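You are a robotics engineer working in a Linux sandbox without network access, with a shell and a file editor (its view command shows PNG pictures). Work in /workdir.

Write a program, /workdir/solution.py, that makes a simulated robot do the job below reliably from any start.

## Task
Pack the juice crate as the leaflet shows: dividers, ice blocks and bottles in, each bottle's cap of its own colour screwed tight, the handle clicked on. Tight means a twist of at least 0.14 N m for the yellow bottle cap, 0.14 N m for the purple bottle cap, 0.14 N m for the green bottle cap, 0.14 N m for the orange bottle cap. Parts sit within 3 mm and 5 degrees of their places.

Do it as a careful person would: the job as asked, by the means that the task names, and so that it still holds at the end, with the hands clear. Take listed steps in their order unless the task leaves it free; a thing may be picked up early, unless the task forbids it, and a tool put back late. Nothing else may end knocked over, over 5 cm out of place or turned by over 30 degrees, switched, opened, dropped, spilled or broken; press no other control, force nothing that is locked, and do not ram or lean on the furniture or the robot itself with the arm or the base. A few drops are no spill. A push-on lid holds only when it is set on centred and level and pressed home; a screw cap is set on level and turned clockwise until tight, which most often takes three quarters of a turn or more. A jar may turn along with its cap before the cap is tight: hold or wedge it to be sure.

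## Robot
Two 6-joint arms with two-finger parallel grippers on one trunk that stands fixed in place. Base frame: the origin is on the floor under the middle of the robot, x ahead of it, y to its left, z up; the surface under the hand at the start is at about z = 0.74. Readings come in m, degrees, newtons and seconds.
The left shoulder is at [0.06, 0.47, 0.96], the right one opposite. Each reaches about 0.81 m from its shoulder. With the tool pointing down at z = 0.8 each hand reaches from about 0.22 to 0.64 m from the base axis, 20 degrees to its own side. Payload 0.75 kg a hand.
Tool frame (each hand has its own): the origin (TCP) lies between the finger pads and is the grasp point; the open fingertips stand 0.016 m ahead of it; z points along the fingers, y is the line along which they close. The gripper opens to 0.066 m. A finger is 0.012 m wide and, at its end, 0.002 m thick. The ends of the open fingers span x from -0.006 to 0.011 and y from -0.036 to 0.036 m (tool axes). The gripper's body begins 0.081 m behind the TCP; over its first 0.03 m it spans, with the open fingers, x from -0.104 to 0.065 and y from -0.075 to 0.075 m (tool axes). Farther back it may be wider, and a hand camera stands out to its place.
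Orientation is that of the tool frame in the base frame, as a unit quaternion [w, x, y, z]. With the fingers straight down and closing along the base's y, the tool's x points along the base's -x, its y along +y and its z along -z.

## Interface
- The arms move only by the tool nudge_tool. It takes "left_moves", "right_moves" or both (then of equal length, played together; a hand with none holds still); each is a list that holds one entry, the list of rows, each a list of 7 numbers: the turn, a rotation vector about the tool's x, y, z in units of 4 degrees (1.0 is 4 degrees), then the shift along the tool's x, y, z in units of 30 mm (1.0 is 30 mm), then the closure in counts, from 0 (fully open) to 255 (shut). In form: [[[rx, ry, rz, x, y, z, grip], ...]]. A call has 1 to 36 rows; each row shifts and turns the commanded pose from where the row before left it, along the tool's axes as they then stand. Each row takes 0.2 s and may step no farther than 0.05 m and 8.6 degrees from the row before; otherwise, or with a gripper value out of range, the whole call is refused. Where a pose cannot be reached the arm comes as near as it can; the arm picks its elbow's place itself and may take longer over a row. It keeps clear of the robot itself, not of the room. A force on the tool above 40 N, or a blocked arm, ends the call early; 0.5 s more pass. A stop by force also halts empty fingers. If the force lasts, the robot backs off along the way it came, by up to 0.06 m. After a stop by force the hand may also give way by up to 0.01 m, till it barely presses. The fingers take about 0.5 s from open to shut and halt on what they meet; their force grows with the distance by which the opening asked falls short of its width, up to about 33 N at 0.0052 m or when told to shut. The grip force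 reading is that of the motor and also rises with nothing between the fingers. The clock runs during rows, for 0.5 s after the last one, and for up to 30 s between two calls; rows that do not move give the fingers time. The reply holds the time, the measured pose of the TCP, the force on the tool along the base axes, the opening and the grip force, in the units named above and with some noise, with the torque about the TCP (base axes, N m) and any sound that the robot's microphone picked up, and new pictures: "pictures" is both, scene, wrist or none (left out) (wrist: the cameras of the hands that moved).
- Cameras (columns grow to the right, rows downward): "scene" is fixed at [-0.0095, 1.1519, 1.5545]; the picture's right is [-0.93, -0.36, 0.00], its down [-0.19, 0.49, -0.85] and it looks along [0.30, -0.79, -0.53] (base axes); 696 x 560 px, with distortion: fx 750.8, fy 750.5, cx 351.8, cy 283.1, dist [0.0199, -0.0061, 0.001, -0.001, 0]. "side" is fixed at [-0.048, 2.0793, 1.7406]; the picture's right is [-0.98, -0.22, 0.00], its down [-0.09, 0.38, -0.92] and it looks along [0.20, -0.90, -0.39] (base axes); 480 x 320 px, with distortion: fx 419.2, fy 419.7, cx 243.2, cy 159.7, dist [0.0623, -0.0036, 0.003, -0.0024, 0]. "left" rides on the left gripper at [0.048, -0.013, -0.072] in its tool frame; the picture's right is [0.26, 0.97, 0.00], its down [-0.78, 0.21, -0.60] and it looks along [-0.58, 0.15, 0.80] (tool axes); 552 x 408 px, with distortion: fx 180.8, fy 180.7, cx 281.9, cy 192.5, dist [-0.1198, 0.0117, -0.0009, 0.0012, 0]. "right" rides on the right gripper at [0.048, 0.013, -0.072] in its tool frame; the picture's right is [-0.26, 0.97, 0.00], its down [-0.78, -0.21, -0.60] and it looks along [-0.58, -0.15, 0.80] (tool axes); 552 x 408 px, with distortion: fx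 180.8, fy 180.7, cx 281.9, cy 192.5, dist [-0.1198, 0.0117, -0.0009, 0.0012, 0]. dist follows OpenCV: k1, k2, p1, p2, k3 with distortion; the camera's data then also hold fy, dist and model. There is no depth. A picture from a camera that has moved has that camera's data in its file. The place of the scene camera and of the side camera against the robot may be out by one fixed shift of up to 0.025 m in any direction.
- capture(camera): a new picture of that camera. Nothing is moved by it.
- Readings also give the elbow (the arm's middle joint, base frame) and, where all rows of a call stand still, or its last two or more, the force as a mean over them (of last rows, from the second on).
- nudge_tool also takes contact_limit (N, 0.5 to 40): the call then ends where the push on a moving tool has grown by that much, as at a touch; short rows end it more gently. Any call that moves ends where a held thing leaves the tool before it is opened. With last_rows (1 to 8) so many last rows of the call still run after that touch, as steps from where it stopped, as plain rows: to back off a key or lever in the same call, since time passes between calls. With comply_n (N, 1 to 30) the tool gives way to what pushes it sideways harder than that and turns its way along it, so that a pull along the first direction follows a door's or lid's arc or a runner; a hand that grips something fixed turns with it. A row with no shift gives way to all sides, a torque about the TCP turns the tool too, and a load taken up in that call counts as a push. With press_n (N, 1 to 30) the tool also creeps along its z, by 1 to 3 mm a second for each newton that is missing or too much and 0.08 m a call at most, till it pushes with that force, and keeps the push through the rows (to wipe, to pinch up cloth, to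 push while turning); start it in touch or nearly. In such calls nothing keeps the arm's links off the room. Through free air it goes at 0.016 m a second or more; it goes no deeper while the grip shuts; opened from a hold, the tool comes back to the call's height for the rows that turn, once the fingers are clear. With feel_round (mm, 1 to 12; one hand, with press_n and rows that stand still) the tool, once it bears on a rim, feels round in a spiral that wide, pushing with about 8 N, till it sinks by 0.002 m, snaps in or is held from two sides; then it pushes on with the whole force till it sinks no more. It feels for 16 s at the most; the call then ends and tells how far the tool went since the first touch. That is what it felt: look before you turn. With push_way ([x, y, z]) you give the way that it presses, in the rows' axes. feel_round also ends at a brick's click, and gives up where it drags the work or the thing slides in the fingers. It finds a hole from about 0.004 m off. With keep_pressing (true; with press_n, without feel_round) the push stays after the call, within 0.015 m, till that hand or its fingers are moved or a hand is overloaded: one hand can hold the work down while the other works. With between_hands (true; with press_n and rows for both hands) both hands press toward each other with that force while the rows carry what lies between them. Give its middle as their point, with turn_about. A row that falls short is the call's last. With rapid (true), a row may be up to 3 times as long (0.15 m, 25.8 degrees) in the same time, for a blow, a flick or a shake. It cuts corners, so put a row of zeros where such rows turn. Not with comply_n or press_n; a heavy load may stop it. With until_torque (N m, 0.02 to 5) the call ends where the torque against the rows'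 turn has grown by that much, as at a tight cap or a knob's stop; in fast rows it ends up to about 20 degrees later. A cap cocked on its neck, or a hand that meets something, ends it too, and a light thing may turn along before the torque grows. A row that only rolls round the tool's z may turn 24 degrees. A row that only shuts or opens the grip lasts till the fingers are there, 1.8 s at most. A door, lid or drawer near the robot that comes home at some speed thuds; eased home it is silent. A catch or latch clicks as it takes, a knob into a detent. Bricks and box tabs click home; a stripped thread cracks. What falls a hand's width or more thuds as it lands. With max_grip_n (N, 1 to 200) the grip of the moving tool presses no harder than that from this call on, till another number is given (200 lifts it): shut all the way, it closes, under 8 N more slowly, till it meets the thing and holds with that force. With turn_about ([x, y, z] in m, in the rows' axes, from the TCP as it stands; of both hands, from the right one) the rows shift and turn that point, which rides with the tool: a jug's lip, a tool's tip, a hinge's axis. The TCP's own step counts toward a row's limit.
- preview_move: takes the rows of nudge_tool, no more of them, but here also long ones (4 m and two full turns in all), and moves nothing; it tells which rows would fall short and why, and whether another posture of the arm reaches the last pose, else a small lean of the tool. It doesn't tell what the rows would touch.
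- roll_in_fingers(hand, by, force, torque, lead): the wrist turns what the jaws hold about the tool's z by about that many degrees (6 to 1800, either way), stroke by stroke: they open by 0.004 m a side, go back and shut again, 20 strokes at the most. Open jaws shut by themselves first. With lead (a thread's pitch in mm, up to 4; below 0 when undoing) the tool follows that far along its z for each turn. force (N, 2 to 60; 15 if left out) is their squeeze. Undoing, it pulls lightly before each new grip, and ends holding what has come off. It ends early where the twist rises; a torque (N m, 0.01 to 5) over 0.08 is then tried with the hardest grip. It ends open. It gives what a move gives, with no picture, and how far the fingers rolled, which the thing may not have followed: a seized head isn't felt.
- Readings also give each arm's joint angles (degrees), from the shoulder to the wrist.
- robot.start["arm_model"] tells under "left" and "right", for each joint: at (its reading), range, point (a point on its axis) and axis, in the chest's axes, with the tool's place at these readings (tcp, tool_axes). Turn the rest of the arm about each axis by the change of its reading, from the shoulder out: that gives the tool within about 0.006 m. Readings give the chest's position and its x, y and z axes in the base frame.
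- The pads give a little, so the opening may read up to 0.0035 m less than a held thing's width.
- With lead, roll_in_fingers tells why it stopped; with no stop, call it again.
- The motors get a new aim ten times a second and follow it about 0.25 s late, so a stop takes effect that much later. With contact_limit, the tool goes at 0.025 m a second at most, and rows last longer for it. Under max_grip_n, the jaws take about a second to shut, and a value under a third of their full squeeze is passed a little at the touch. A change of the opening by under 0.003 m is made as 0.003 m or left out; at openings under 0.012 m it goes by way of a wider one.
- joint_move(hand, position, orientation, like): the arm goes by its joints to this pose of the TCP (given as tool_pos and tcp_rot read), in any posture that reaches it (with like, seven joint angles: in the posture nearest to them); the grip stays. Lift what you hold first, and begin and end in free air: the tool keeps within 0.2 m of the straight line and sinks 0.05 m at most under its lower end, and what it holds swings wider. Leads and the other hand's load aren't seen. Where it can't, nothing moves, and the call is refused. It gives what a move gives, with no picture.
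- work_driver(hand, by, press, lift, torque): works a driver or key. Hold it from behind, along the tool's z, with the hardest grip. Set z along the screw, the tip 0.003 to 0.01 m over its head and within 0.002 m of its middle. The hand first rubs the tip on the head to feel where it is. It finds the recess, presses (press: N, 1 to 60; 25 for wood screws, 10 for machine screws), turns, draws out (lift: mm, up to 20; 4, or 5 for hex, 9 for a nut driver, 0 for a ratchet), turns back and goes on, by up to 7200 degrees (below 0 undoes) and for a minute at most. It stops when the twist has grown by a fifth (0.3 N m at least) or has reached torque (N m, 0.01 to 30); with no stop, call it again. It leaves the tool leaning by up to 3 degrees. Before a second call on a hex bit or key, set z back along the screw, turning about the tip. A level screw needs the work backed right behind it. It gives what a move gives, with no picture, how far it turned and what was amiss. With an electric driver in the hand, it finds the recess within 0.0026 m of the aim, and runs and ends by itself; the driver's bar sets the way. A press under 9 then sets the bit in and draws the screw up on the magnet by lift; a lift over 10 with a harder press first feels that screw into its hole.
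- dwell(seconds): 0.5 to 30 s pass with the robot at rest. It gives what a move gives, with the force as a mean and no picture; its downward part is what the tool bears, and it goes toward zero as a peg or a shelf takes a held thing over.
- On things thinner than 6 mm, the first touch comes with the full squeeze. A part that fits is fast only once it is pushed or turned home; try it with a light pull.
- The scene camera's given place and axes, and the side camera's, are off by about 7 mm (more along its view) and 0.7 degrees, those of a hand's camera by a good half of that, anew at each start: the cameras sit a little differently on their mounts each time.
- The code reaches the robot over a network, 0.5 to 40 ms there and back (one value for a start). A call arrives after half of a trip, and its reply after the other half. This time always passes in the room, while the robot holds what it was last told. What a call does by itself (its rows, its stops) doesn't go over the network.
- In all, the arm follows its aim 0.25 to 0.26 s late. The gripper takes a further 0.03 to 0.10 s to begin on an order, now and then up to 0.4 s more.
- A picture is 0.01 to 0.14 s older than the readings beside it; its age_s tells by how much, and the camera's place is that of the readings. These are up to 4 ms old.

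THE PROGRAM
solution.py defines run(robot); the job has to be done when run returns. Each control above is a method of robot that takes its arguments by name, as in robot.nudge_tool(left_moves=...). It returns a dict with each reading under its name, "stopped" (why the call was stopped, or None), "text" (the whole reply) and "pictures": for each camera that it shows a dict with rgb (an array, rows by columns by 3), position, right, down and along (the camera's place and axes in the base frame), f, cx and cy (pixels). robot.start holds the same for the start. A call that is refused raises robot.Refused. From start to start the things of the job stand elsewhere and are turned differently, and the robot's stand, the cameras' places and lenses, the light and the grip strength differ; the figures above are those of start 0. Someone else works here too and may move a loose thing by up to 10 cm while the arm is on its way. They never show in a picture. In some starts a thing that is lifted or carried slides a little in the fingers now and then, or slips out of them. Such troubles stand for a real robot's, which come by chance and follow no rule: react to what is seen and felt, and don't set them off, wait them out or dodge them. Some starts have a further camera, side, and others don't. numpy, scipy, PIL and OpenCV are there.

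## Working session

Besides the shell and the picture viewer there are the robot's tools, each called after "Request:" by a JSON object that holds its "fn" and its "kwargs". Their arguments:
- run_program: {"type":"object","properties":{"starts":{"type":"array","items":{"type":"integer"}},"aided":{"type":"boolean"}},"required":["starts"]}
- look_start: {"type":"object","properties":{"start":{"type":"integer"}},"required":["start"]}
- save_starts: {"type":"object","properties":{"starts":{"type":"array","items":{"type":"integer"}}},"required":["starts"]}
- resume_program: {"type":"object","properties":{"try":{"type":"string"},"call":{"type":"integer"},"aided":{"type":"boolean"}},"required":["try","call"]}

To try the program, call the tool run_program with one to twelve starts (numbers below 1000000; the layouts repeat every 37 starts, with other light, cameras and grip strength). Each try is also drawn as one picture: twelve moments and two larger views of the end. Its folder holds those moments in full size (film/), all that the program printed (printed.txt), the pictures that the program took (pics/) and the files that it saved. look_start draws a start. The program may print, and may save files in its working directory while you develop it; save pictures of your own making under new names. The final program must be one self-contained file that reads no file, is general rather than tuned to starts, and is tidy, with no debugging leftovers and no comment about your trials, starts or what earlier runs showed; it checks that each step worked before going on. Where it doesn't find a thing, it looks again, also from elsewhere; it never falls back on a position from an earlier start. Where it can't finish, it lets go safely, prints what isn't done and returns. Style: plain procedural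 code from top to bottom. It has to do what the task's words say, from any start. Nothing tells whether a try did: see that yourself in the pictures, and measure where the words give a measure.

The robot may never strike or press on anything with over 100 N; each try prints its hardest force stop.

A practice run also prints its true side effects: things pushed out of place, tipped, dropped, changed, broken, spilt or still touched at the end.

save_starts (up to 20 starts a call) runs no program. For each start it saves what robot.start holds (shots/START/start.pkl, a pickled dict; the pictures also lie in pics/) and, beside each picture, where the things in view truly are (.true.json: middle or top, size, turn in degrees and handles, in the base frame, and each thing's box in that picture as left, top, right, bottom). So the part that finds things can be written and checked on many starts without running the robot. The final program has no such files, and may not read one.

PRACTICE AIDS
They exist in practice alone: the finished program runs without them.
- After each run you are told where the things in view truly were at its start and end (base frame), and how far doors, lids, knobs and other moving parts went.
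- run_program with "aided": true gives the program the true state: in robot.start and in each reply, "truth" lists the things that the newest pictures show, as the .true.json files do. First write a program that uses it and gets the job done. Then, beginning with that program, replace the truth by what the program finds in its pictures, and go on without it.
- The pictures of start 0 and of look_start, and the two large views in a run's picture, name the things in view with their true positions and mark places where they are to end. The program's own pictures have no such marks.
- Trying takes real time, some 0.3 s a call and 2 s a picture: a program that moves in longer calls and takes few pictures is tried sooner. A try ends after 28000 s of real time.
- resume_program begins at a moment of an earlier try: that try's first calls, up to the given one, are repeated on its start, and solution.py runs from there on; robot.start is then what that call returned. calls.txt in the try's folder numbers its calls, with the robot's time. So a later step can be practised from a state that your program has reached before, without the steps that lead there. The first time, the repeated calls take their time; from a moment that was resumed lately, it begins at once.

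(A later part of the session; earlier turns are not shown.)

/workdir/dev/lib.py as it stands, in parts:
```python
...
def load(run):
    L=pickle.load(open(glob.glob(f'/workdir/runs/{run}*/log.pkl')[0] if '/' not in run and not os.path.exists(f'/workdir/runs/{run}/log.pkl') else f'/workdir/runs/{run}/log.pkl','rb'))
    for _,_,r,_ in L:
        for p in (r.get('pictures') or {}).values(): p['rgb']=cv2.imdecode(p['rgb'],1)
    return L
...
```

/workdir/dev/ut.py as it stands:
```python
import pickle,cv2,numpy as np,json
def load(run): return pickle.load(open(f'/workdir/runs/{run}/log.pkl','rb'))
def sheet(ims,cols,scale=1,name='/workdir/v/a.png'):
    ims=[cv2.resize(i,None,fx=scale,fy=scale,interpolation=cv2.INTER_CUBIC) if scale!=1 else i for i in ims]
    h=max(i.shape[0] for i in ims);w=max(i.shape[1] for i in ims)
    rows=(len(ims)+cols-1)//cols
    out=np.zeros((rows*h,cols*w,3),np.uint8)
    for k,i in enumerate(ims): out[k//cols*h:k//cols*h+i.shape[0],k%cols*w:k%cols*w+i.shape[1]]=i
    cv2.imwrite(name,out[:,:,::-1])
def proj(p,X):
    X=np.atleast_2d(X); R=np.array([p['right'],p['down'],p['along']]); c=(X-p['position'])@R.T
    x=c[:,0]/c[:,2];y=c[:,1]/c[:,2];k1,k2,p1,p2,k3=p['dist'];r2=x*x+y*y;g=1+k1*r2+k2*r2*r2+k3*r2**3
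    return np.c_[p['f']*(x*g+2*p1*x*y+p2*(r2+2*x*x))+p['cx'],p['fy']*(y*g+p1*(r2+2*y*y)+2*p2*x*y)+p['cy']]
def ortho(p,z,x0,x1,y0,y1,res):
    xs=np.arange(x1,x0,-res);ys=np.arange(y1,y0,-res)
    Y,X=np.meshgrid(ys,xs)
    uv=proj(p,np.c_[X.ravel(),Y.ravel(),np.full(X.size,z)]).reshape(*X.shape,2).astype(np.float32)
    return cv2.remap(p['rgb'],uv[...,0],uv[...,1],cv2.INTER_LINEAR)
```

```bash
cd /workdir/dev; cat src/70_job.py src/99_dev.py; cat x2.py x3.py x4.py
```

```text
# ---------------------------------------------------------------- the job

FLOOR, RIM = 0.008, 0.066
CELLS = dict(green=(-0.057, 0.0285), orange=(0.057, 0.0285), yellow=(-0.057, -0.0285), purple=(0.057, -0.0285))


def crate_effort(where):
    """How awkward the work is with the crate at a pose. It is easiest close by, with a long side to the robot."""
    tools = np.array([[where @ pose((x, y, 0.155), pointing(heading, 0)) for heading in range(0, 360, 90)]
                      for x, y in CELLS.values()])
    screwing = np.min([effort(hand, tools).min(1) for hand in HANDS.values()], 0).sum()
    return (screwing + 60 * max(where[0, 3] - 0.35, 0) + (abs(where[1, 3] - 0.01) / 0.015) ** 2
            + min(abs(wrap(yaw_of(where) - 82, 180)) / 18, 1.7) ** 2)


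def bring_crate_near():
    """Draw the crate to where both hands can work on it from above."""
    crate = THINGS['crate']
    corners = lattice((-93, 93), (-65, 65), [0])
    targets = [standing(x, y, yaw_of(crate['pose']) + change) for x in np.arange(0.29, 0.45, 0.015)
               for y in np.arange(-0.035, 0.056, 0.015) for change in range(-120, 121, 15)]
    targets = [target for target in targets if apply(target, corners)[:, 0].min() > WORLD['edge'] + 0.005]
    slide(crate, crate, targets, [crate_effort(target) + apart(target, crate['pose'])[1] / 45 for target in targets])


def seats_for(thing):
    """The poses in the crate's frame where a thing may go."""
    if thing['kind'] == 'short':
        places, yaws = [(-0.0285, 0, FLOOR), (0.0285, 0, FLOOR)], (90, 270)
    elif thing['kind'] == 'ice':
        places, yaws = [(0, -0.0285, FLOOR), (0, 0.0285, FLOOR)], (0, 90, 180, 270)
    elif thing['kind'] == 'bottle':
        places, yaws = [(*CELLS[thing['name'].split()[0]], FLOOR)], (0, 90, 180, 270)
    else:
        places, yaws = [(0, 0, RIM if thing['kind'] == 'handle' else FLOOR)], (0, 180)
    taken = [other['local'][:3, 3] for other in known() if other['kind'] == thing['kind'] and other['packed']]
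    return [pose(place, turn(UP, yaw)) for place in places for yaw in yaws
            if all(np.linalg.norm(other - place) > 0.02 for other in taken)]


def dividers_in_rack():
    return [thing for thing in known() if thing['parent'] is THINGS['rack']]


def bring_rack_near():
    """Draw the rack nearer, by one of its dividers, if another is out of reach."""
    rack, dividers = THINGS['rack'], dividers_in_rack()
    shifts = np.arange(-0.105, 0.106, 0.015)
    targets = [rack['pose'] @ pose((0, shift, 0)) for shift in shifts]
    costs = 30 * np.abs(shifts) + 2 * (np.abs(shifts) > 0.001)
    for divider in dividers:
        seats = [THINGS['crate']['pose'] @ seat for seat in seats_for(divider)]
        plans = [best_plan(divider, seats, start=target @ divider['local']) for target in targets]
        costs += [plan['cost'] if plan else np.inf for plan in plans]
    if np.isfinite(costs.min()) and abs(shifts[costs.argmin()]) > 0.001:
        way = np.sign(shifts[costs.argmin()])
        nearest = max(dividers, key=lambda divider: way * divider['local'][1, 3])
        slide(rack, nearest, targets, np.where(shifts * way > 0.001, costs, np.inf))


def return_rack():
    """Push the empty rack back to its place with both fingertips."""
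    rack, home = THINGS['rack'], WORLD['kept free'][0]['pose']
    for _ in range(5):
        if is_lost(rack):
            search(rack)
        shift = (inverse(rack['pose']) @ home)[1, 3]
        if abs(shift) < 0.025:
            return
        way = np.sign(shift)
        tool = pose((0, -way * 0.0623, 0.009), pointing(way * 90, 20)) @ pose((0.0015, 0, -0.016))
        start, end = (rack['pose'] @ pose((0, offset, 0)) @ tool for offset in (-way * 0.008, shift - way * 0.005))
        hand = min(HANDS.values(), key=lambda hand: np.linalg.norm(hand['shoulder'] - start[:3, 3]))
        blockers = crowding(apply(start, hand_points(OPENING))[None], obstacles(rack), None)[1][0]
        note('return rack', shift, [b['name'] for b in blockers])
        if blockers:
            set_aside(blockers[0], [zone(start)])
            continue
        clear_the_way(hand)
        hand['opening'] = OPENING
        observe(hand, travel(hand, raised(start, 0.03), True))
        move(hand, within_reach(hand, line(hand['pose'], start, 0.008) + line(start, end, 0.008)), contact_limit=20)
        pushed = (inverse(rack['pose']) @ hand['pose'] @ inverse(tool))[1, 3]
        put(rack, rack['pose'] @ pose((0, way * max(way * pushed, 0), 0)), None, LOOSE * 4)
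        observe(hand, move(hand, line(hand['pose'], raised(start, 0.05), 0.015), True))
    raise Trouble('the rack is not back in its place')


def plan_for(thing, base, seats):
    """A plan for bringing a thing to one of its seats on a base, after clearing what stands in the way."""
    fetched = False
    for _ in range(8):
        for needed in (thing, base):
            if is_lost(needed):
                search(lineage(needed)[-1])
        plan = best_plan(thing, [base['pose'] @ seat for seat in seats])
        note('plan', thing['name'], plan and (plan['hand']['name'], round(plan['cost'], 1), round(180 - tilt_of(plan['hold']['tool'])), [b['name'] for b in plan['blockers']]))
        if plan and plan['blockers']:
            set_aside(plan['blockers'][0], [zone(thing['pose']), zone(plan['target'])])
        elif can_set_aside(thing) and not fetched and (plan is None or plan['cost'] > 5):
            set_aside(thing)
            fetched = True
        elif plan:
            return plan['hand'], plan['hold'], inverse(base['pose']) @ plan['target']
        else:
            break
    raise Trouble('there is no way to bring the %s to its place' % thing['name'])


def misfit(thing, where):
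    """How far, at most, the foot of a thing lies beside its place at a pose."""
    foot = thing['shape']['points'][thing['shape']['points'][:, 2] < 0.004]
    return np.linalg.norm((apply(thing['pose'], foot) - apply(where, foot))[:, :2], axis=1).max()


def offset(thing, base, seat):
    """How a thing lies against its seat: the turn in degrees and the shift."""
    twist = twist_of(inverse(base['pose'] @ seat) @ thing['pose'])
    return np.r_[np.degrees(twist[:3]), twist[3:]]


def line_up(hand, base, seat, height, tolerance):
    """Hold a thing at a height over its seat, till a picture shows it there."""
    thing = hand['held']
    for attempt in range(6):
        if is_lost(base):
            raise Trouble('the %s is not where it was' % base['name'])
        target = base['pose'] @ seat
        goal = raised(tool_for(thing, target), height)
        note('line up', misfit(thing, target) * 1e3, offset(thing, base, seat) * ([1] * 3 + [1e3] * 3), thing['support'], base['support'])
        if attempt and misfit(thing, target) < tolerance * (1 + attempt / 5):
            return
        if misfit(thing, target) > 0.004:
            move(hand, line(hand['pose'], raised(goal, max(hand['pose'][2, 3] - goal[2, 3], 0)), 0.01))
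        for _ in range(5):
            move(hand, line(hand['pose'], goal, 0.012))
            if misfit(thing, target) < tolerance * 0.8 and abs(goal[2, 3] - hand['pose'][2, 3]) < 0.002:
                break
        observe(hand)
    raise Trouble('the %s does not come into line' % thing['name'])


def lower_in(hand, base, seat, entry, tolerance):
    """Lower a thing, which enters its seat at a height, all the way. Where it catches, lift it and aim anew."""
    thing, height = hand['held'], np.inf
    for attempt in range(9):
        outside = height > entry - 0.004
        if outside:
            line_up(hand, base, seat, entry + 0.004, tolerance)
        goal = tool_for(thing, base['pose'] @ seat)
        first = raised(goal, entry - 0.006 if outside else height + 0.003)
        tools = line(hand['pose'], first, 0.002) + line(first, raised(goal, -0.007), 0.005)
        reply = move(hand, tools, True, touching=True, contact_limit=6 if outside else 8 + 2 * attempt)
        loosen(lineage(base)[-1], LOOSE / 4)
        observe(hand, reply)
        height = offset(thing, base, seat)[5]
        note('lowered', offset(thing, base, seat) * ([1] * 3 + [1e3] * 3), hand['force'], bool(reply['stopped']), thing['support'])
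        if height < 0.003 and (attempt > 4 or np.linalg.norm(offset(thing, base, seat)[3:5]) < 0.0015):
            return
    raise Trouble('the %s does not go in' % thing['name'])


def bring_over(thing, base, seats):
    """Pick a thing up and carry it over one of its seats."""
    hand, hold, seat = plan_for(thing, base, seats)
    take(hand, thing, hold)
    target = base['pose'] @ seat
    observe(hand, travel(hand, raised(tool_for(thing, target), headroom(thing, target)), True), base)
    return hand, seat


def pack(thing):
    """Put a divider, an ice block or a bottle into the crate."""
    crate, thin = THINGS['crate'], thing['kind'] in ('short', 'long')
    hand, seat = bring_over(thing, crate, seats_for(thing))
    lower_in(hand, crate, seat, RIM - FLOOR, 0.0012 if thin else 0.002)
    move(hand, [hand['pose']])
    if thin:
        let_go(hand, crate['pose'] @ seat, crate, spread((0.3, 0.5, 0.2), (0.4, 0.3, 1)), RESTING / 4)
    else:
        where = crate['pose'] @ upright(inverse(crate['pose']) @ thing['pose'], FLOOR)
        let_go(hand, where, crate, spread((0.5, 0.5, 2), (1, 1, 0.7)))
    note('PACKED', thing['name'], offset(thing, crate, seat) * ([1] * 3 + [1e3] * 3), thing['support'], thing['expected'])
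    thing.update(packed=True, seat=seat)


# ---------------------------------------------------------------- the caps

NECK_TOP, CAP_SET_ON, CAP_HOME = 0.1218, 0.1132, 0.1072
PITCH, TWIST = 3, 0.19


def set_cap_on(cap, bottle):
    hand, seat = bring_over(cap, bottle, [standing(0, 0, yaw, CAP_SET_ON) for yaw in range(0, 360, 30)])
    lower_in(hand, bottle, seat, NECK_TOP - CAP_SET_ON, 0.0012)
    move(hand, [hand['pose']])
    let_go(hand, bottle['pose'] @ seat, bottle, spread((2, 2, 0), (0.5, 0.5, 0.8)))
    note('SET ON', offset(cap, bottle, seat) * ([1] * 3 + [1e3] * 3), cap['support'])


def reach_from_above(cap):
    """Bring the hand that does it most easily straight down round a cap on its bottle."""
    holds = [dict(hold, tool=hold['tool'] @ pose((PAD[0], 0, 0.001))) for hold in holds_of(cap)
             if tilt_of(hold['tool']) > 179]
    tools = cap['pose'] @ np.array([hold['tool'] for hold in holds])
    crowded = hand_cost(tools, holds, 0.009, cap, obstacles(cap))[0]
    costs = {name: effort(hand, tools) + crowded + (arm_joints(hand, tools)[:, 5] / 60) ** 2 for name, hand in HANDS.items()}
    name = min(costs, key=lambda name: costs[name].min())
    if not np.isfinite(costs[name].min()):
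        raise Trouble('the %s is out of reach' % cap['name'])
    reach_for(HANDS[name], cap, holds[costs[name].argmin()])
    return HANDS[name]


def screw_tight(cap, bottle):
    """Turn a cap till the wrist feels the twist asked for, and see that it has come down its thread."""
    for _ in range(4):
        hand = reach_from_above(cap)
        reply = roll(hand, by=900, torque=TWIST, lead=PITCH)
        note('rolled', reply['fingers rolled'], reply['strokes'], reply['stopped'], reply.get('sound'))
        height = max(cap['local'][2, 3] - reply['fingers rolled'] / 360 * PITCH * 1e-3, CAP_HOME)
        put(cap, bottle['pose'] @ pose((0, 0, height)), bottle, spread((1.5, 1.5, 0), (0.3, 0.3, 2)))
        loosen(bottle, spread((0, 0, 5), (1.5, 1.5, 0)))
        loosen(THINGS['crate'], LOOSE)
        observe(hand, rise(hand, HOVER, True), cap)
        note('SCREWED', twist_of(cap['local']) * ([57.3] * 3 + [1e3] * 3), cap['support'])
        if 'torque' in (reply['stopped'] or '') and cap['local'][2, 3] < CAP_HOME + 0.0025:
            return
    raise Trouble('the %s is not tight' % cap['name'])


def straighten(cap, bottle):
    """A bottle turns along with its cap till it wedges: turn it back to square, which takes next to no twist."""
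    crate = THINGS['crate']
    for _ in range(3):
        note('bottle', offset(bottle, crate, bottle['seat']) * ([1] * 3 + [1e3] * 3), bottle['support'])
        if abs(offset(bottle, crate, bottle['seat'])[2]) < 2.5:
            return
        hand = reach_from_above(cap)
        back = standing(0, 0, -offset(bottle, crate, bottle['seat'])[2], 0)
        set_grip(hand, 0)
        move(hand, line(hand['pose'], cap['pose'] @ back @ inverse(cap['pose']) @ hand['pose']))
        set_grip(hand, 0.05)
        bottle['local'] = bottle['local'] @ back
        loosen(bottle, spread((0, 0, 2), (1.5, 1.5, 0)))
        refresh()
        observe(hand, rise(hand, HOVER, True), cap)
    raise Trouble('the %s is not square' % bottle['name'])

# ---- development harness
import pickle, time, traceback, os
np.set_printoptions(precision=2, suppress=True, linewidth=220)
class Logged:
    def __init__(s, robot):
        s.robot = robot; s.Refused = robot.Refused; s.start = robot.start; s.log = [('start', {}, s.strip(robot.start), None)]; s.last = robot.start; s.t0 = time.time()
    def strip(s, r):
        r = dict(r)
        if r.get('pictures'): r['pictures'] = {k: dict(p, rgb=cv2.imencode('.png', p['rgb'])[1]) for k, p in r['pictures'].items() if k in ('left', 'right')}
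        return r
    def __getattr__(s, name):
        def call(**kw):
            state = snapshot()
            r = getattr(s.robot, name)(**kw); s.last = r
            s.log.append((name, kw, s.strip(r), state)); return r
        return call
def snapshot():
    return dict(hands={n: {k: np.copy(h[k]) for k in ('pose', 'errors', 'mount', 'tint', 'lead', 'joints', 'load') if k in h} for n, h in HANDS.items()},
                things={n: dict(pose=t['pose'], parent=t['parent'] and t['parent']['name'], support=t['support'], expected=t['expected'], lost=t['lost']) for n, t in THINGS.items()})
_notes = []
def note(*a):
    R = WORLD['robot']; _notes.append('%d %.0fs ' % (len(R.log) - 1, R.last['t']) + ' '.join(('%.3g' % x if isinstance(x, (float, np.floating)) else '[' + ' '.join('%.1f' % v if abs(x).max() > 1 else '%.2f' % v for v in x) + ']' if isinstance(x, np.ndarray) else str(x)) for x in a))
    open('notes.txt', 'a').write(_notes[-1] + '\n')
def checkpoint(name):
    pickle.dump((HANDS, THINGS, {k: v for k, v in WORLD.items() if k != 'robot'}), open('state_%s.pkl' % name, 'wb')); note('CHECKPOINT', name)
def restore(robot, path):
    h, t, w = pickle.load(open(path, 'rb')); HANDS.update(h); THINGS.update(t); WORLD.update(w, robot=robot); take_in(robot.start)
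_run = run
def run(robot):
    R = Logged(robot)
    try: _run(R)
    except Exception: print(traceback.format_exc()[-1500:])
    R.log.append(('end', {}, {}, snapshot()))
    print('calls', len(R.log), 'wall %.0f' % (time.time() - R.t0))
    pickle.dump(R.log, open('log.pkl', 'wb'))

def persist(step, *things):
    for _ in range(3):
        try: return step(*things)
        except Trouble as trouble:
            note('TROUBLE', trouble)
            if any(hand['held'] for hand in HANDS.values()): raise
    raise Trouble('gave up')

def run(robot):
    set_up(robot); survey()
    bring_crate_near(); bring_rack_near()
    for thing in THINGS.values():
        if thing['kind'] in ('short', 'long', 'ice', 'bottle'): persist(pack, thing)
        if thing['kind'] == 'long': return_rack()
    checkpoint('bottles')
    cap, bottle = THINGS['yellow cap'], THINGS['yellow bottle']
    set_cap_on(cap, bottle)
    checkpoint('seton')
    hand = reach_from_above(cap)
    checkpoint('around')
    r = take_in(robot.roll_in_fingers(hand=hand['name'], by=720, force=20, torque=0.2, lead=3))
    note(r['text'])
    hand['lead'] = 0 * hand['lead']; loosen(cap, spread(0, (0, 0, 3))); loosen(bottle, spread((0, 0, 6), (2, 2, 0)))
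    observe(hand, rise(hand, HOVER, True))
    note('CAP', twist_of(cap['local']) * ([57.3] * 3 + [1e3] * 3), offset(bottle, THINGS['crate'], bottle['seat']) * ([1] * 3 + [1e3] * 3))

def run(robot):
    restore(robot, '/workdir/runs/009_start0/state_bottles.pkl')
    for colour in JUICES:
        cap, bottle = THINGS[colour + ' cap'], THINGS[colour + ' bottle']
        set_cap_on(cap, bottle); screw_tight(cap, bottle); straighten(cap, bottle)
        note('TRUTH', [(x['centre'], x['yaw']) for x in robot.last['truth'] if colour in x['name'] or 'crate' in x['name'] or dict(green='apple', yellow='lemon', purple='beet', orange='carrot')[colour] in x['name']])
    checkpoint('caps')
    crate, thing = THINGS['crate'], THINGS['handle']
    hand, seat = bring_over(thing, crate, seats_for(thing))
    checkpoint('over')
    line_up(hand, crate, seat, 0.018, 0.0012)
    goal = tool_for(thing, crate['pose'] @ seat)
    for limit in (6, 15, 25, 35):
        r = move(hand, line(hand['pose'], raised(goal, -0.002 - limit * 0.0005), 0.002), True, touching=True, contact_limit=limit)
        observe(hand, r)
        note('pressed', limit, offset(thing, crate, seat) * ([1] * 3 + [1e3] * 3), hand['force'], thing['support'], thing['expected'], [l for l in r['text'].split('\n') if not l.startswith(('left', 'right', 'chest', 't:', 'stopped'))][:3], [(x['centre'], x['yaw'], x['tilt']) for x in r['truth'] if 'handle' in x['name'] or 'crate' in x['name']])

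def run(robot):
    restore(robot, '/workdir/runs/009_start0/state_bottles.pkl')
    crate, thing = THINGS['crate'], THINGS['handle']
    hand, seat = bring_over(thing, crate, seats_for(thing))
    checkpoint('over')
    line_up(hand, crate, seat, 0.018, 0.0012)
    goal = tool_for(thing, crate['pose'] @ seat)
    for limit in (6, 15, 25, 35):
        r = move(hand, line(hand['pose'], raised(goal, -0.002 - limit * 0.0005), 0.002), True, touching=True, contact_limit=limit)
        observe(hand, r)
        note('pressed', limit, offset(thing, crate, seat) * ([1] * 3 + [1e3] * 3), hand['force'], thing['support'], thing['expected'], [l for l in r['text'].split('\n') if not l.startswith(('left', 'right', 'chest', 't:', 'stopped'))][:3], [(x['centre'], x['yaw'], x['tilt']) for x in r['truth'] if 'handle' in x['name'] or 'crate' in x['name']])
```

```bash
cd /workdir; cat runs/013_start0/notes.txt | cut -c1-400; cat dev/lib.py dev/vw.py dev/ed.py; python - <<'E'
import pickle
L=pickle.load(open('/workdir/runs/013_start0/log.pkl','rb'))
for n,kw,r,s in L[-8:-1]:
    print(n,{k:v for k,v in kw.items() if 'moves' not in k},[ (k,r[k]) for k in r if k in('sound','heard','stopped')])
print(list(L[-4][2].keys()))
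E
```

```text
0 422s plan handle ('left', np.float64(0.6), 20, [])
2 430s reach handle left support 0.932 165 off 1.44 0.173
4 434s down [1.4 0.4 0.7] None
7 436s grip 21.4 [-1.2 -0.9 -0.4]
8 438s lifted 0.984 87.9 [-0.29 0.39 -0.08] [-0.31 -0.57 0.38]
9 444s CHECKPOINT over
9 444s line up 2.59 [1.2 -0.2 0.1 0.2 2.4 86.0] 0.942 0.903
12 447s line up 0.904 [0.1 0.1 0.3 -0.6 -0.1 17.1] 0.917 0.893
13 449s pressed 6 [0.1 0.1 0.2 -3.9 0.5 10.9] [-0.2 1.0 -3.6] 0.849 80.7 [] [([0.354, 0.009, 0.78], -104.0, 0), ([0.355, 0.009, 0.879], -104.0, 1), ([0.777, 0.014, 0.873], -100.0, 0)]
14 452s pressed 15 [0.1 0.5 0.0 -3.1 1.0 3.7] [-1.1 3.0 6.5] 0.871 55.5 [] [([0.354, 0.009, 0.78], -104.0, 0), ([0.355, 0.007, 0.872], -104.0, 1), ([0.777, 0.014, 0.873], -100.0, 0)]
15 455s pressed 25 [0.8 0.2 -0.0 -2.8 2.1 1.8] [-2.7 7.0 20.2] 0.834 53.9 ['heard: snap'] [([0.356, 0.007, 0.78], -104.0, 0), ([0.356, 0.006, 0.87], -105.0, 0), ([0.777, 0.014, 0.873], -100.0, 0)]
16 458s pressed 35 [1.5 0.3 -0.3 -2.9 3.2 2.0] [-6.4 10.8 21.1] 0.851 73.4 [] [([0.356, 0.005, 0.78], -104.0, 0), ([0.357, 0.005, 0.87], -105.0, 0), ([0.777, 0.014, 0.873], -100.0, 0)]
import glob,pickle,json,time,sys
for f in sorted(glob.glob('/workdir/dev/src/[1-8]*.py')): exec(compile(open(f).read(),f,'exec'))
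from ut import sheet
np.set_printoptions(precision=2,suppress=True,linewidth=200)
def load(run):
    L=pickle.load(open(glob.glob(f'/workdir/runs/{run}*/log.pkl')[0] if '/' not in run and not os.path.exists(f'/workdir/runs/{run}/log.pkl') else f'/workdir/runs/{run}/log.pkl','rb'))
    for _,_,r,_ in L:
        for p in (r.get('pictures') or {}).values(): p['rgb']=cv2.imdecode(p['rgb'],1)
    return L
import os
class Replay:
    replay=True;Refused=RuntimeError
    def __init__(s,L): s.L=L;s.start=L[0][2];s.i=0;s.log=[0];s.last=s.start
    def __getattr__(s,name):
        def call(**kw):
            s.i+=1
            if s.i>=len(s.L)-1: raise StopIteration
            s.log.append(0);s.last=s.L[s.i][2];return s.last
        return call
def note(*a): print(WORLD['robot'].i,*[('%.4g'%x if isinstance(x,(float,np.floating)) else x) for x in a])
COL={'lemon':'yellow','beetroot':'purple','apple':'green','carrot':'orange'}
def truth_errors(truth):
    out={}
    for t in known():
        k=t['kind'];c=[x for x in truth if 'leaflet' not in x['name'] and (dict(crate='crate',rack='rack',short='short',long='long',ice='ice',handle='handle').get(k,'#') in x['name'] or (k=='cap' and x['name']==t['name'].replace('cap','bottle cap')) or (k=='bottle' and x['name'].endswith('bottle') and COL[x['name'].split()[0]] in t['name']))]
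        if not c: continue
        x=min(c,key=lambda x:np.linalg.norm(t['pose'][:2,3]-x['centre'][:2]))
        out[t['name']]=np.r_[(t['pose'][:2,3]-x['centre'][:2])*1e3,wrap(yaw_of(t['pose'])-x['yaw'],t['period']) if k!='cap' else 0]
    return out
def draw(v,scale=2,crop=None):
    im=cv2.resize(np.clip(v['rgb'],0,255).astype(np.uint8),None,fx=scale,fy=scale,interpolation=cv2.INTER_CUBIC)
    for m in v.get('matches',[]):
        e,pts,_=edge_errors(v,m); px=project(v,pts)[0]
        for p,ee,w,c in zip(px,e,m['weight'],m['counts']):
            col=(255,0,0) if w==0 else ((0,255,255) if c==0 else (0,255,0)) if abs(ee)<0.8 else (255,0,255)
            cv2.circle(im,tuple(int(x) for x in np.round(((p+0.5)*scale-0.5)*4)),3,col,-1,cv2.LINE_AA,2)
    if crop: im=im[int(crop[1]*scale):int(crop[3]*scale),int(crop[0]*scale):int(crop[2]*scale)]
    return im
TRUTHS=pickle.load(open('/workdir/dev/truths.pkl','rb'))
_start=pickle.load(open('/workdir/shots/0/start.pkl','rb'))
def from_truth(k,edge=None):
    class R: start=_start;i=0
    set_up(R);ice=iter(('first ice block','second ice block'));T=TRUTHS[k]
    for x in T:
        n=x['name']
        name='crate' if n=='juice crate' else 'rack' if 'rack' in n else 'handle' if 'handle' in n else next(ice) if n=='ice block' else n.replace(' bottle','') if n.endswith('cap') else COL[n.split()[0]]+' bottle' if n.endswith('bottle') else None
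        if name: put(THINGS[name],standing(*x['centre'][:2],x['yaw']),None,LOOSE)
    if THINGS['rack']['pose'] is None:
        ld=[x for x in T if x['name']=='long divider'][0];sd=[x for x in T if x['name']=='short divider'][0]
        P=standing(*ld['centre'][:2],ld['yaw'])
        if apply(inverse(P),sd['centre'])[1]>0: P=P@standing(0,0,180,0)
        put(THINGS['rack'],P@pose((0,-0.042,0)),None,LOOSE)
    WORLD.update(edge=edge or min(0.3,min(t['pose'][0,3] for t in known())-0.06),depth=find_depth())
    for h in HANDS.values(): h['joints']=arm_joints(h,lookout(h,*LOOKOUTS[-1]))
    refresh()
def plan_view(scale=400,extra=()):
    im=np.full((int(.65*scale),int(1.4*scale),3),255,np.uint8)
    P=lambda p:np.c_[(0.7-p[:,1])*scale,(0.8-p[:,0])*scale].astype(np.int32)
    C=dict(wood=(170,120,60),teal=(0,150,140),blue=(40,110,220),white=(200,200,200),steel=(90,90,90),green=(60,170,30),yellow=(220,200,0),purple=(140,30,130),orange=(255,120,0))
    cv2.polylines(im,[P(np.c_[WORLD['depth'],GRID[0,:,1]])],False,(200,0,0));cv2.polylines(im,[P(np.array([[WORLD['edge'],-1],[WORLD['edge'],1]]))],False,(0,0,0))
    for t in list(known())+list(extra):
        for i,s in enumerate(t['shape']['solids']):
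            cv2.polylines(im,[cv2.convexHull(P(apply(t['pose'],s['edges'][:,0])))],True,C[s['colour']])
    return im
def view_at(L,i,name=None,match=True):
    """the picture of call i, with the state after it was taken in"""
    set_up(Replay(L));st=L[i+1][3];r=L[i][2];name=name or list(r['pictures'])[0]
    for n,h in HANDS.items(): h.update(st['hands'][n]);h['width']=r[n+'_width']
    for n,t in THINGS.items(): s=st['things'][n];t.update(pose=s['pose'],local=s['pose'],parent=None,lost=False)
    v=view_of(HANDS[name],r);v['matches']=[]
    for t in known() if match else ():
        e=visible_edges(v,t,known())
        if e: v['matches'].append(find_edges(v,t,e,3))
    return v
from lib import *
# usage: vw.py run scale cols call[:x0,y0,x1,y1] ...
L=load(sys.argv[1]);ims=[]
for a in sys.argv[4:]:
    raw=a.endswith('r');a=a.rstrip('r');i,*c=a.split(':');ims.append(draw(view_at(L,int(i),match=not raw),float(sys.argv[2]),c and list(map(int,c[0].split(',')))))
sheet(ims,int(sys.argv[3]))
def edit(f,*pairs):
    p='/workdir/dev/src/'+f;s=open(p).read()
    for a,b in zip(pairs[::2],pairs[1::2]):
        assert s.count(a)==1,(f,a,s.count(a));s=s.replace(a,b)
    open(p,'w').write(s)
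def between(f,a,b,new):
    p='/workdir/dev/src/'+f;s=open(p).read();i=s.index(a);j=s.index(b,i) if b else len(s)
    open(p,'w').write(s[:i]+new+s[j:])
nudge_tool {} [('stopped', None)]
nudge_tool {} [('stopped', None)]
nudge_tool {'pictures': 'wrist'} [('stopped', None)]
nudge_tool {'pictures': 'wrist', 'contact_limit': 6} [('stopped', "stopped in row 5 (left hand): the force on the tool changed by as much as was asked; the commanded pose now lies on the row's line, as far along as the tool got")]
nudge_tool {'pictures': 'wrist', 'contact_limit': 15} [('stopped', "stopped in row 12 (left hand): the force on the tool changed by as much as was asked; the commanded pose now lies on the row's line, as far along as the tool got")]
nudge_tool {'pictures': 'wrist', 'contact_limit': 25} [('stopped', None), ('heard', 'snap')]
nudge_tool {'pictures': 'wrist', 'contact_limit': 35} [('stopped', None)]
['stopped', 'text', 't', 'left_tool_pos', 'left_tcp_rot', 'left_force', 'left_torque', 'left_width', 'left_finger_force', 'left_joint angles', 'left_elbow', 'right_tool_pos', 'right_tcp_rot', 'right_force', 'right_torque', 'right_width', 'right_finger_force', 'right_joint angles', 'right_elbow', "left joints allow a turn about the tool's z of", 'chest position', 'chest axes', 'stopped in row 12 (left hand)', 'truth', 'pictures']
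```

```bash
cd /workdir; ls shots/0 shots/0/pics; ls runs; python - <<'E'
import json
d=json.load(open('/workdir/shots/3/pics/'+sorted(f for f in __import__('os').listdir('/workdir/shots/3/pics') if 'scene' in f and 'true' in f)[0]))
d=d if isinstance(d,list) else d.get('things',d)
for x in d: print(x)
E
```

```text
shots/0:
pics
start.pkl

shots/0/pics:
000_left.json
000_left.png
000_left.true.json
000_right.json
000_right.png
000_right.true.json
000_scene.json
000_scene.png
000_scene.true.json
000_side.json
000_side.png
000_side.true.json
002_start0
003_start15
004_start0
004_start1
004_start2
004_start3
004_start4
004_start5
005_start1
005_start13
005_start16
005_start3
005_start6
005_start8
006_start0
007_start0
008_start0
009_start0
010_start0
011_start0
012_start0
013_start0
{'name': 'juice crate', 'centre': [0.533, 0.014, 0.78], 'size': [0.23, 0.129, 0.08], 'yaw': -87.0, 'tilt': 0, 'foot_top_z': [0.74, 0.82], 'box': [281, 218, 366, 308]}
{'name': 'short divider', 'centre': [0.492, 0.303, 0.775], 'size': [0.116, 0.005, 0.058], 'yaw': -92.0, 'tilt': 0, 'foot_top_z': [0.746, 0.804], 'box': [255, 337, 294, 398]}
{'name': 'short divider', 'centre': [0.534, 0.301, 0.775], 'size': [0.116, 0.005, 0.058], 'yaw': -92.0, 'tilt': 0, 'foot_top_z': [0.746, 0.804], 'box': [237, 329, 277, 388]}
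{'name': 'long divider', 'centre': [0.576, 0.3, 0.775], 'size': [0.173, 0.005, 0.058], 'yaw': -92.0, 'tilt': 0, 'foot_top_z': [0.746, 0.804], 'box': [210, 311, 268, 392]}
{'name': 'ice block', 'centre': [0.302, 0.105, 0.792], 'size': [0.047, 0.047, 0.104], 'yaw': 174.0, 'tilt': 0, 'foot_top_z': [0.74, 0.844], 'box': [387, 300, 417, 346]}
{'name': 'ice block', 'centre': [0.424, 0.199, 0.792], 'size': [0.047, 0.047, 0.104], 'yaw': 71.0, 'tilt': 0, 'foot_top_z': [0.74, 0.844], 'box': [313, 313, 344, 360]}
{'name': 'lemon juice bottle', 'centre': [0.496, -0.353, 0.8], 'size': [0.048, 0.048, 0.121], 'yaw': -81.0, 'tilt': 0, 'foot_top_z': [0.74, 0.861], 'box': [389, 153, 411, 190]}
{'name': 'beetroot juice bottle', 'centre': [0.536, -0.173, 0.8], 'size': [0.048, 0.048, 0.121], 'yaw': 0.0, 'tilt': 0, 'foot_top_z': [0.74, 0.861], 'box': [347, 181, 370, 228]}
{'name': 'apple juice bottle', 'centre': [0.341, -0.03, 0.8], 'size': [0.048, 0.048, 0.121], 'yaw': -108.0, 'tilt': 0, 'foot_top_z': [0.74, 0.861], 'box': [394, 245, 424, 294]}
{'name': 'carrot juice bottle', 'centre': [0.473, -0.467, 0.8], 'size': [0.048, 0.048, 0.121], 'yaw': -118.0, 'tilt': 0, 'foot_top_z': [0.74, 0.861], 'box': [411, 124, 433, 169]}
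{'name': 'yellow bottle cap', 'centre': [0.511, 0.176, 0.748], 'size': [0.04, 0.04, 0.017], 'yaw': -13.0, 'tilt': 0, 'foot_top_z': [0.74, 0.757], 'box': [290, 314, 309, 332]}
{'name': 'purple bottle cap', 'centre': [0.405, 0.042, 0.748], 'size': [0.04, 0.04, 0.017], 'yaw': 84.0, 'tilt': 0, 'foot_top_z': [0.74, 0.757], 'box': [361, 287, 378, 305]}
{'name': 'green bottle cap', 'centre': [0.377, 0.111, 0.748], 'size': [0.04, 0.04, 0.017], 'yaw': -142.0, 'tilt': 0, 'foot_top_z': [0.74, 0.757], 'box': [358, 314, 377, 332]}
{'name': 'orange bottle cap', 'centre': [0.353, -0.374, 0.748], 'size': [0.04, 0.04, 0.017], 'yaw': 154.0, 'tilt': 0, 'foot_top_z': [0.74, 0.757]}
{'name': 'carrying handle', 'centre': [0.437, 0.475, 0.804], 'size': [0.232, 0.024, 0.128], 'yaw': 15.0, 'tilt': 0, 'foot_top_z': [0.74, 0.868], 'box': [169, 423, 315, 485]}
```

```bash
cd /workdir/dev; cat ut.py; python - <<'E'
import json,glob,cv2,numpy as np
from ut import sheet
ims=[]
for k in range(20):
    best=None
    for cam in ('scene','left','right','side'):
        f=f'/workdir/shots/{k}/pics/000_{cam}.true.json'
        try: d=json.load(open(f))
        except: continue
        d=d if isinstance(d,list) else d.get('things',d)
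        for x in d:
            if 'leaflet' in x['name'] and 'box' in x:
                b=x['box'];a=(b[2]-b[0])*(b[3]-b[1])
                if best is None or a>best[0]: best=(a,cam,b,x)
    print(k,best and (best[:3],best[3]['centre'],best[3]['size']))
E
```

```text
import pickle,cv2,numpy as np,json
def load(run): return pickle.load(open(f'/workdir/runs/{run}/log.pkl','rb'))
def sheet(ims,cols,scale=1,name='/workdir/v/a.png'):
    ims=[cv2.resize(i,None,fx=scale,fy=scale,interpolation=cv2.INTER_CUBIC) if scale!=1 else i for i in ims]
    h=max(i.shape[0] for i in ims);w=max(i.shape[1] for i in ims)
    rows=(len(ims)+cols-1)//cols
    out=np.zeros((rows*h,cols*w,3),np.uint8)
    for k,i in enumerate(ims): out[k//cols*h:k//cols*h+i.shape[0],k%cols*w:k%cols*w+i.shape[1]]=i
    cv2.imwrite(name,out[:,:,::-1])
def proj(p,X):
    X=np.atleast_2d(X); R=np.array([p['right'],p['down'],p['along']]); c=(X-p['position'])@R.T
    x=c[:,0]/c[:,2];y=c[:,1]/c[:,2];k1,k2,p1,p2,k3=p['dist'];r2=x*x+y*y;g=1+k1*r2+k2*r2*r2+k3*r2**3
    return np.c_[p['f']*(x*g+2*p1*x*y+p2*(r2+2*x*x))+p['cx'],p['fy']*(y*g+p1*(r2+2*y*y)+2*p2*x*y)+p['cy']]
def ortho(p,z,x0,x1,y0,y1,res):
    xs=np.arange(x1,x0,-res);ys=np.arange(y1,y0,-res)
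    Y,X=np.meshgrid(ys,xs)
    uv=proj(p,np.c_[X.ravel(),Y.ravel(),np.full(X.size,z)]).reshape(*X.shape,2).astype(np.float32)
    return cv2.remap(p['rgb'],uv[...,0],uv[...,1],cv2.INTER_LINEAR)
0 None
1 None
2 None
3 None
4 None
5 None
6 None
7 None
8 None
9 None
10 None
11 None
12 None
13 None
14 None
15 None
16 None
17 None
18 None
19 None
```

```bash
cd /workdir/dev; python - <<'E'
import json,glob,cv2,numpy as np,pickle
from ut import sheet,proj
ims=[]
for k in range(20):
    s=pickle.load(open(f'/workdir/shots/{k}/start.pkl','rb'));p=s['pictures']['scene']
    ys=np.linspace(0.42,-0.42,420);zs=np.linspace(1.02,0.74,140)
    Y,Z=np.meshgrid(ys,zs);X=0.777+(Z-0.873)*0.3
    uv=proj(p,np.c_[X.ravel(),Y.ravel(),Z.ravel()]).reshape(*X.shape,2).astype(np.float32)
    ims.append(cv2.remap(p['rgb'],uv[...,0],uv[...,1],cv2.INTER_CUBIC))
sheet(ims,4)
E
```

```text
(no output)
```

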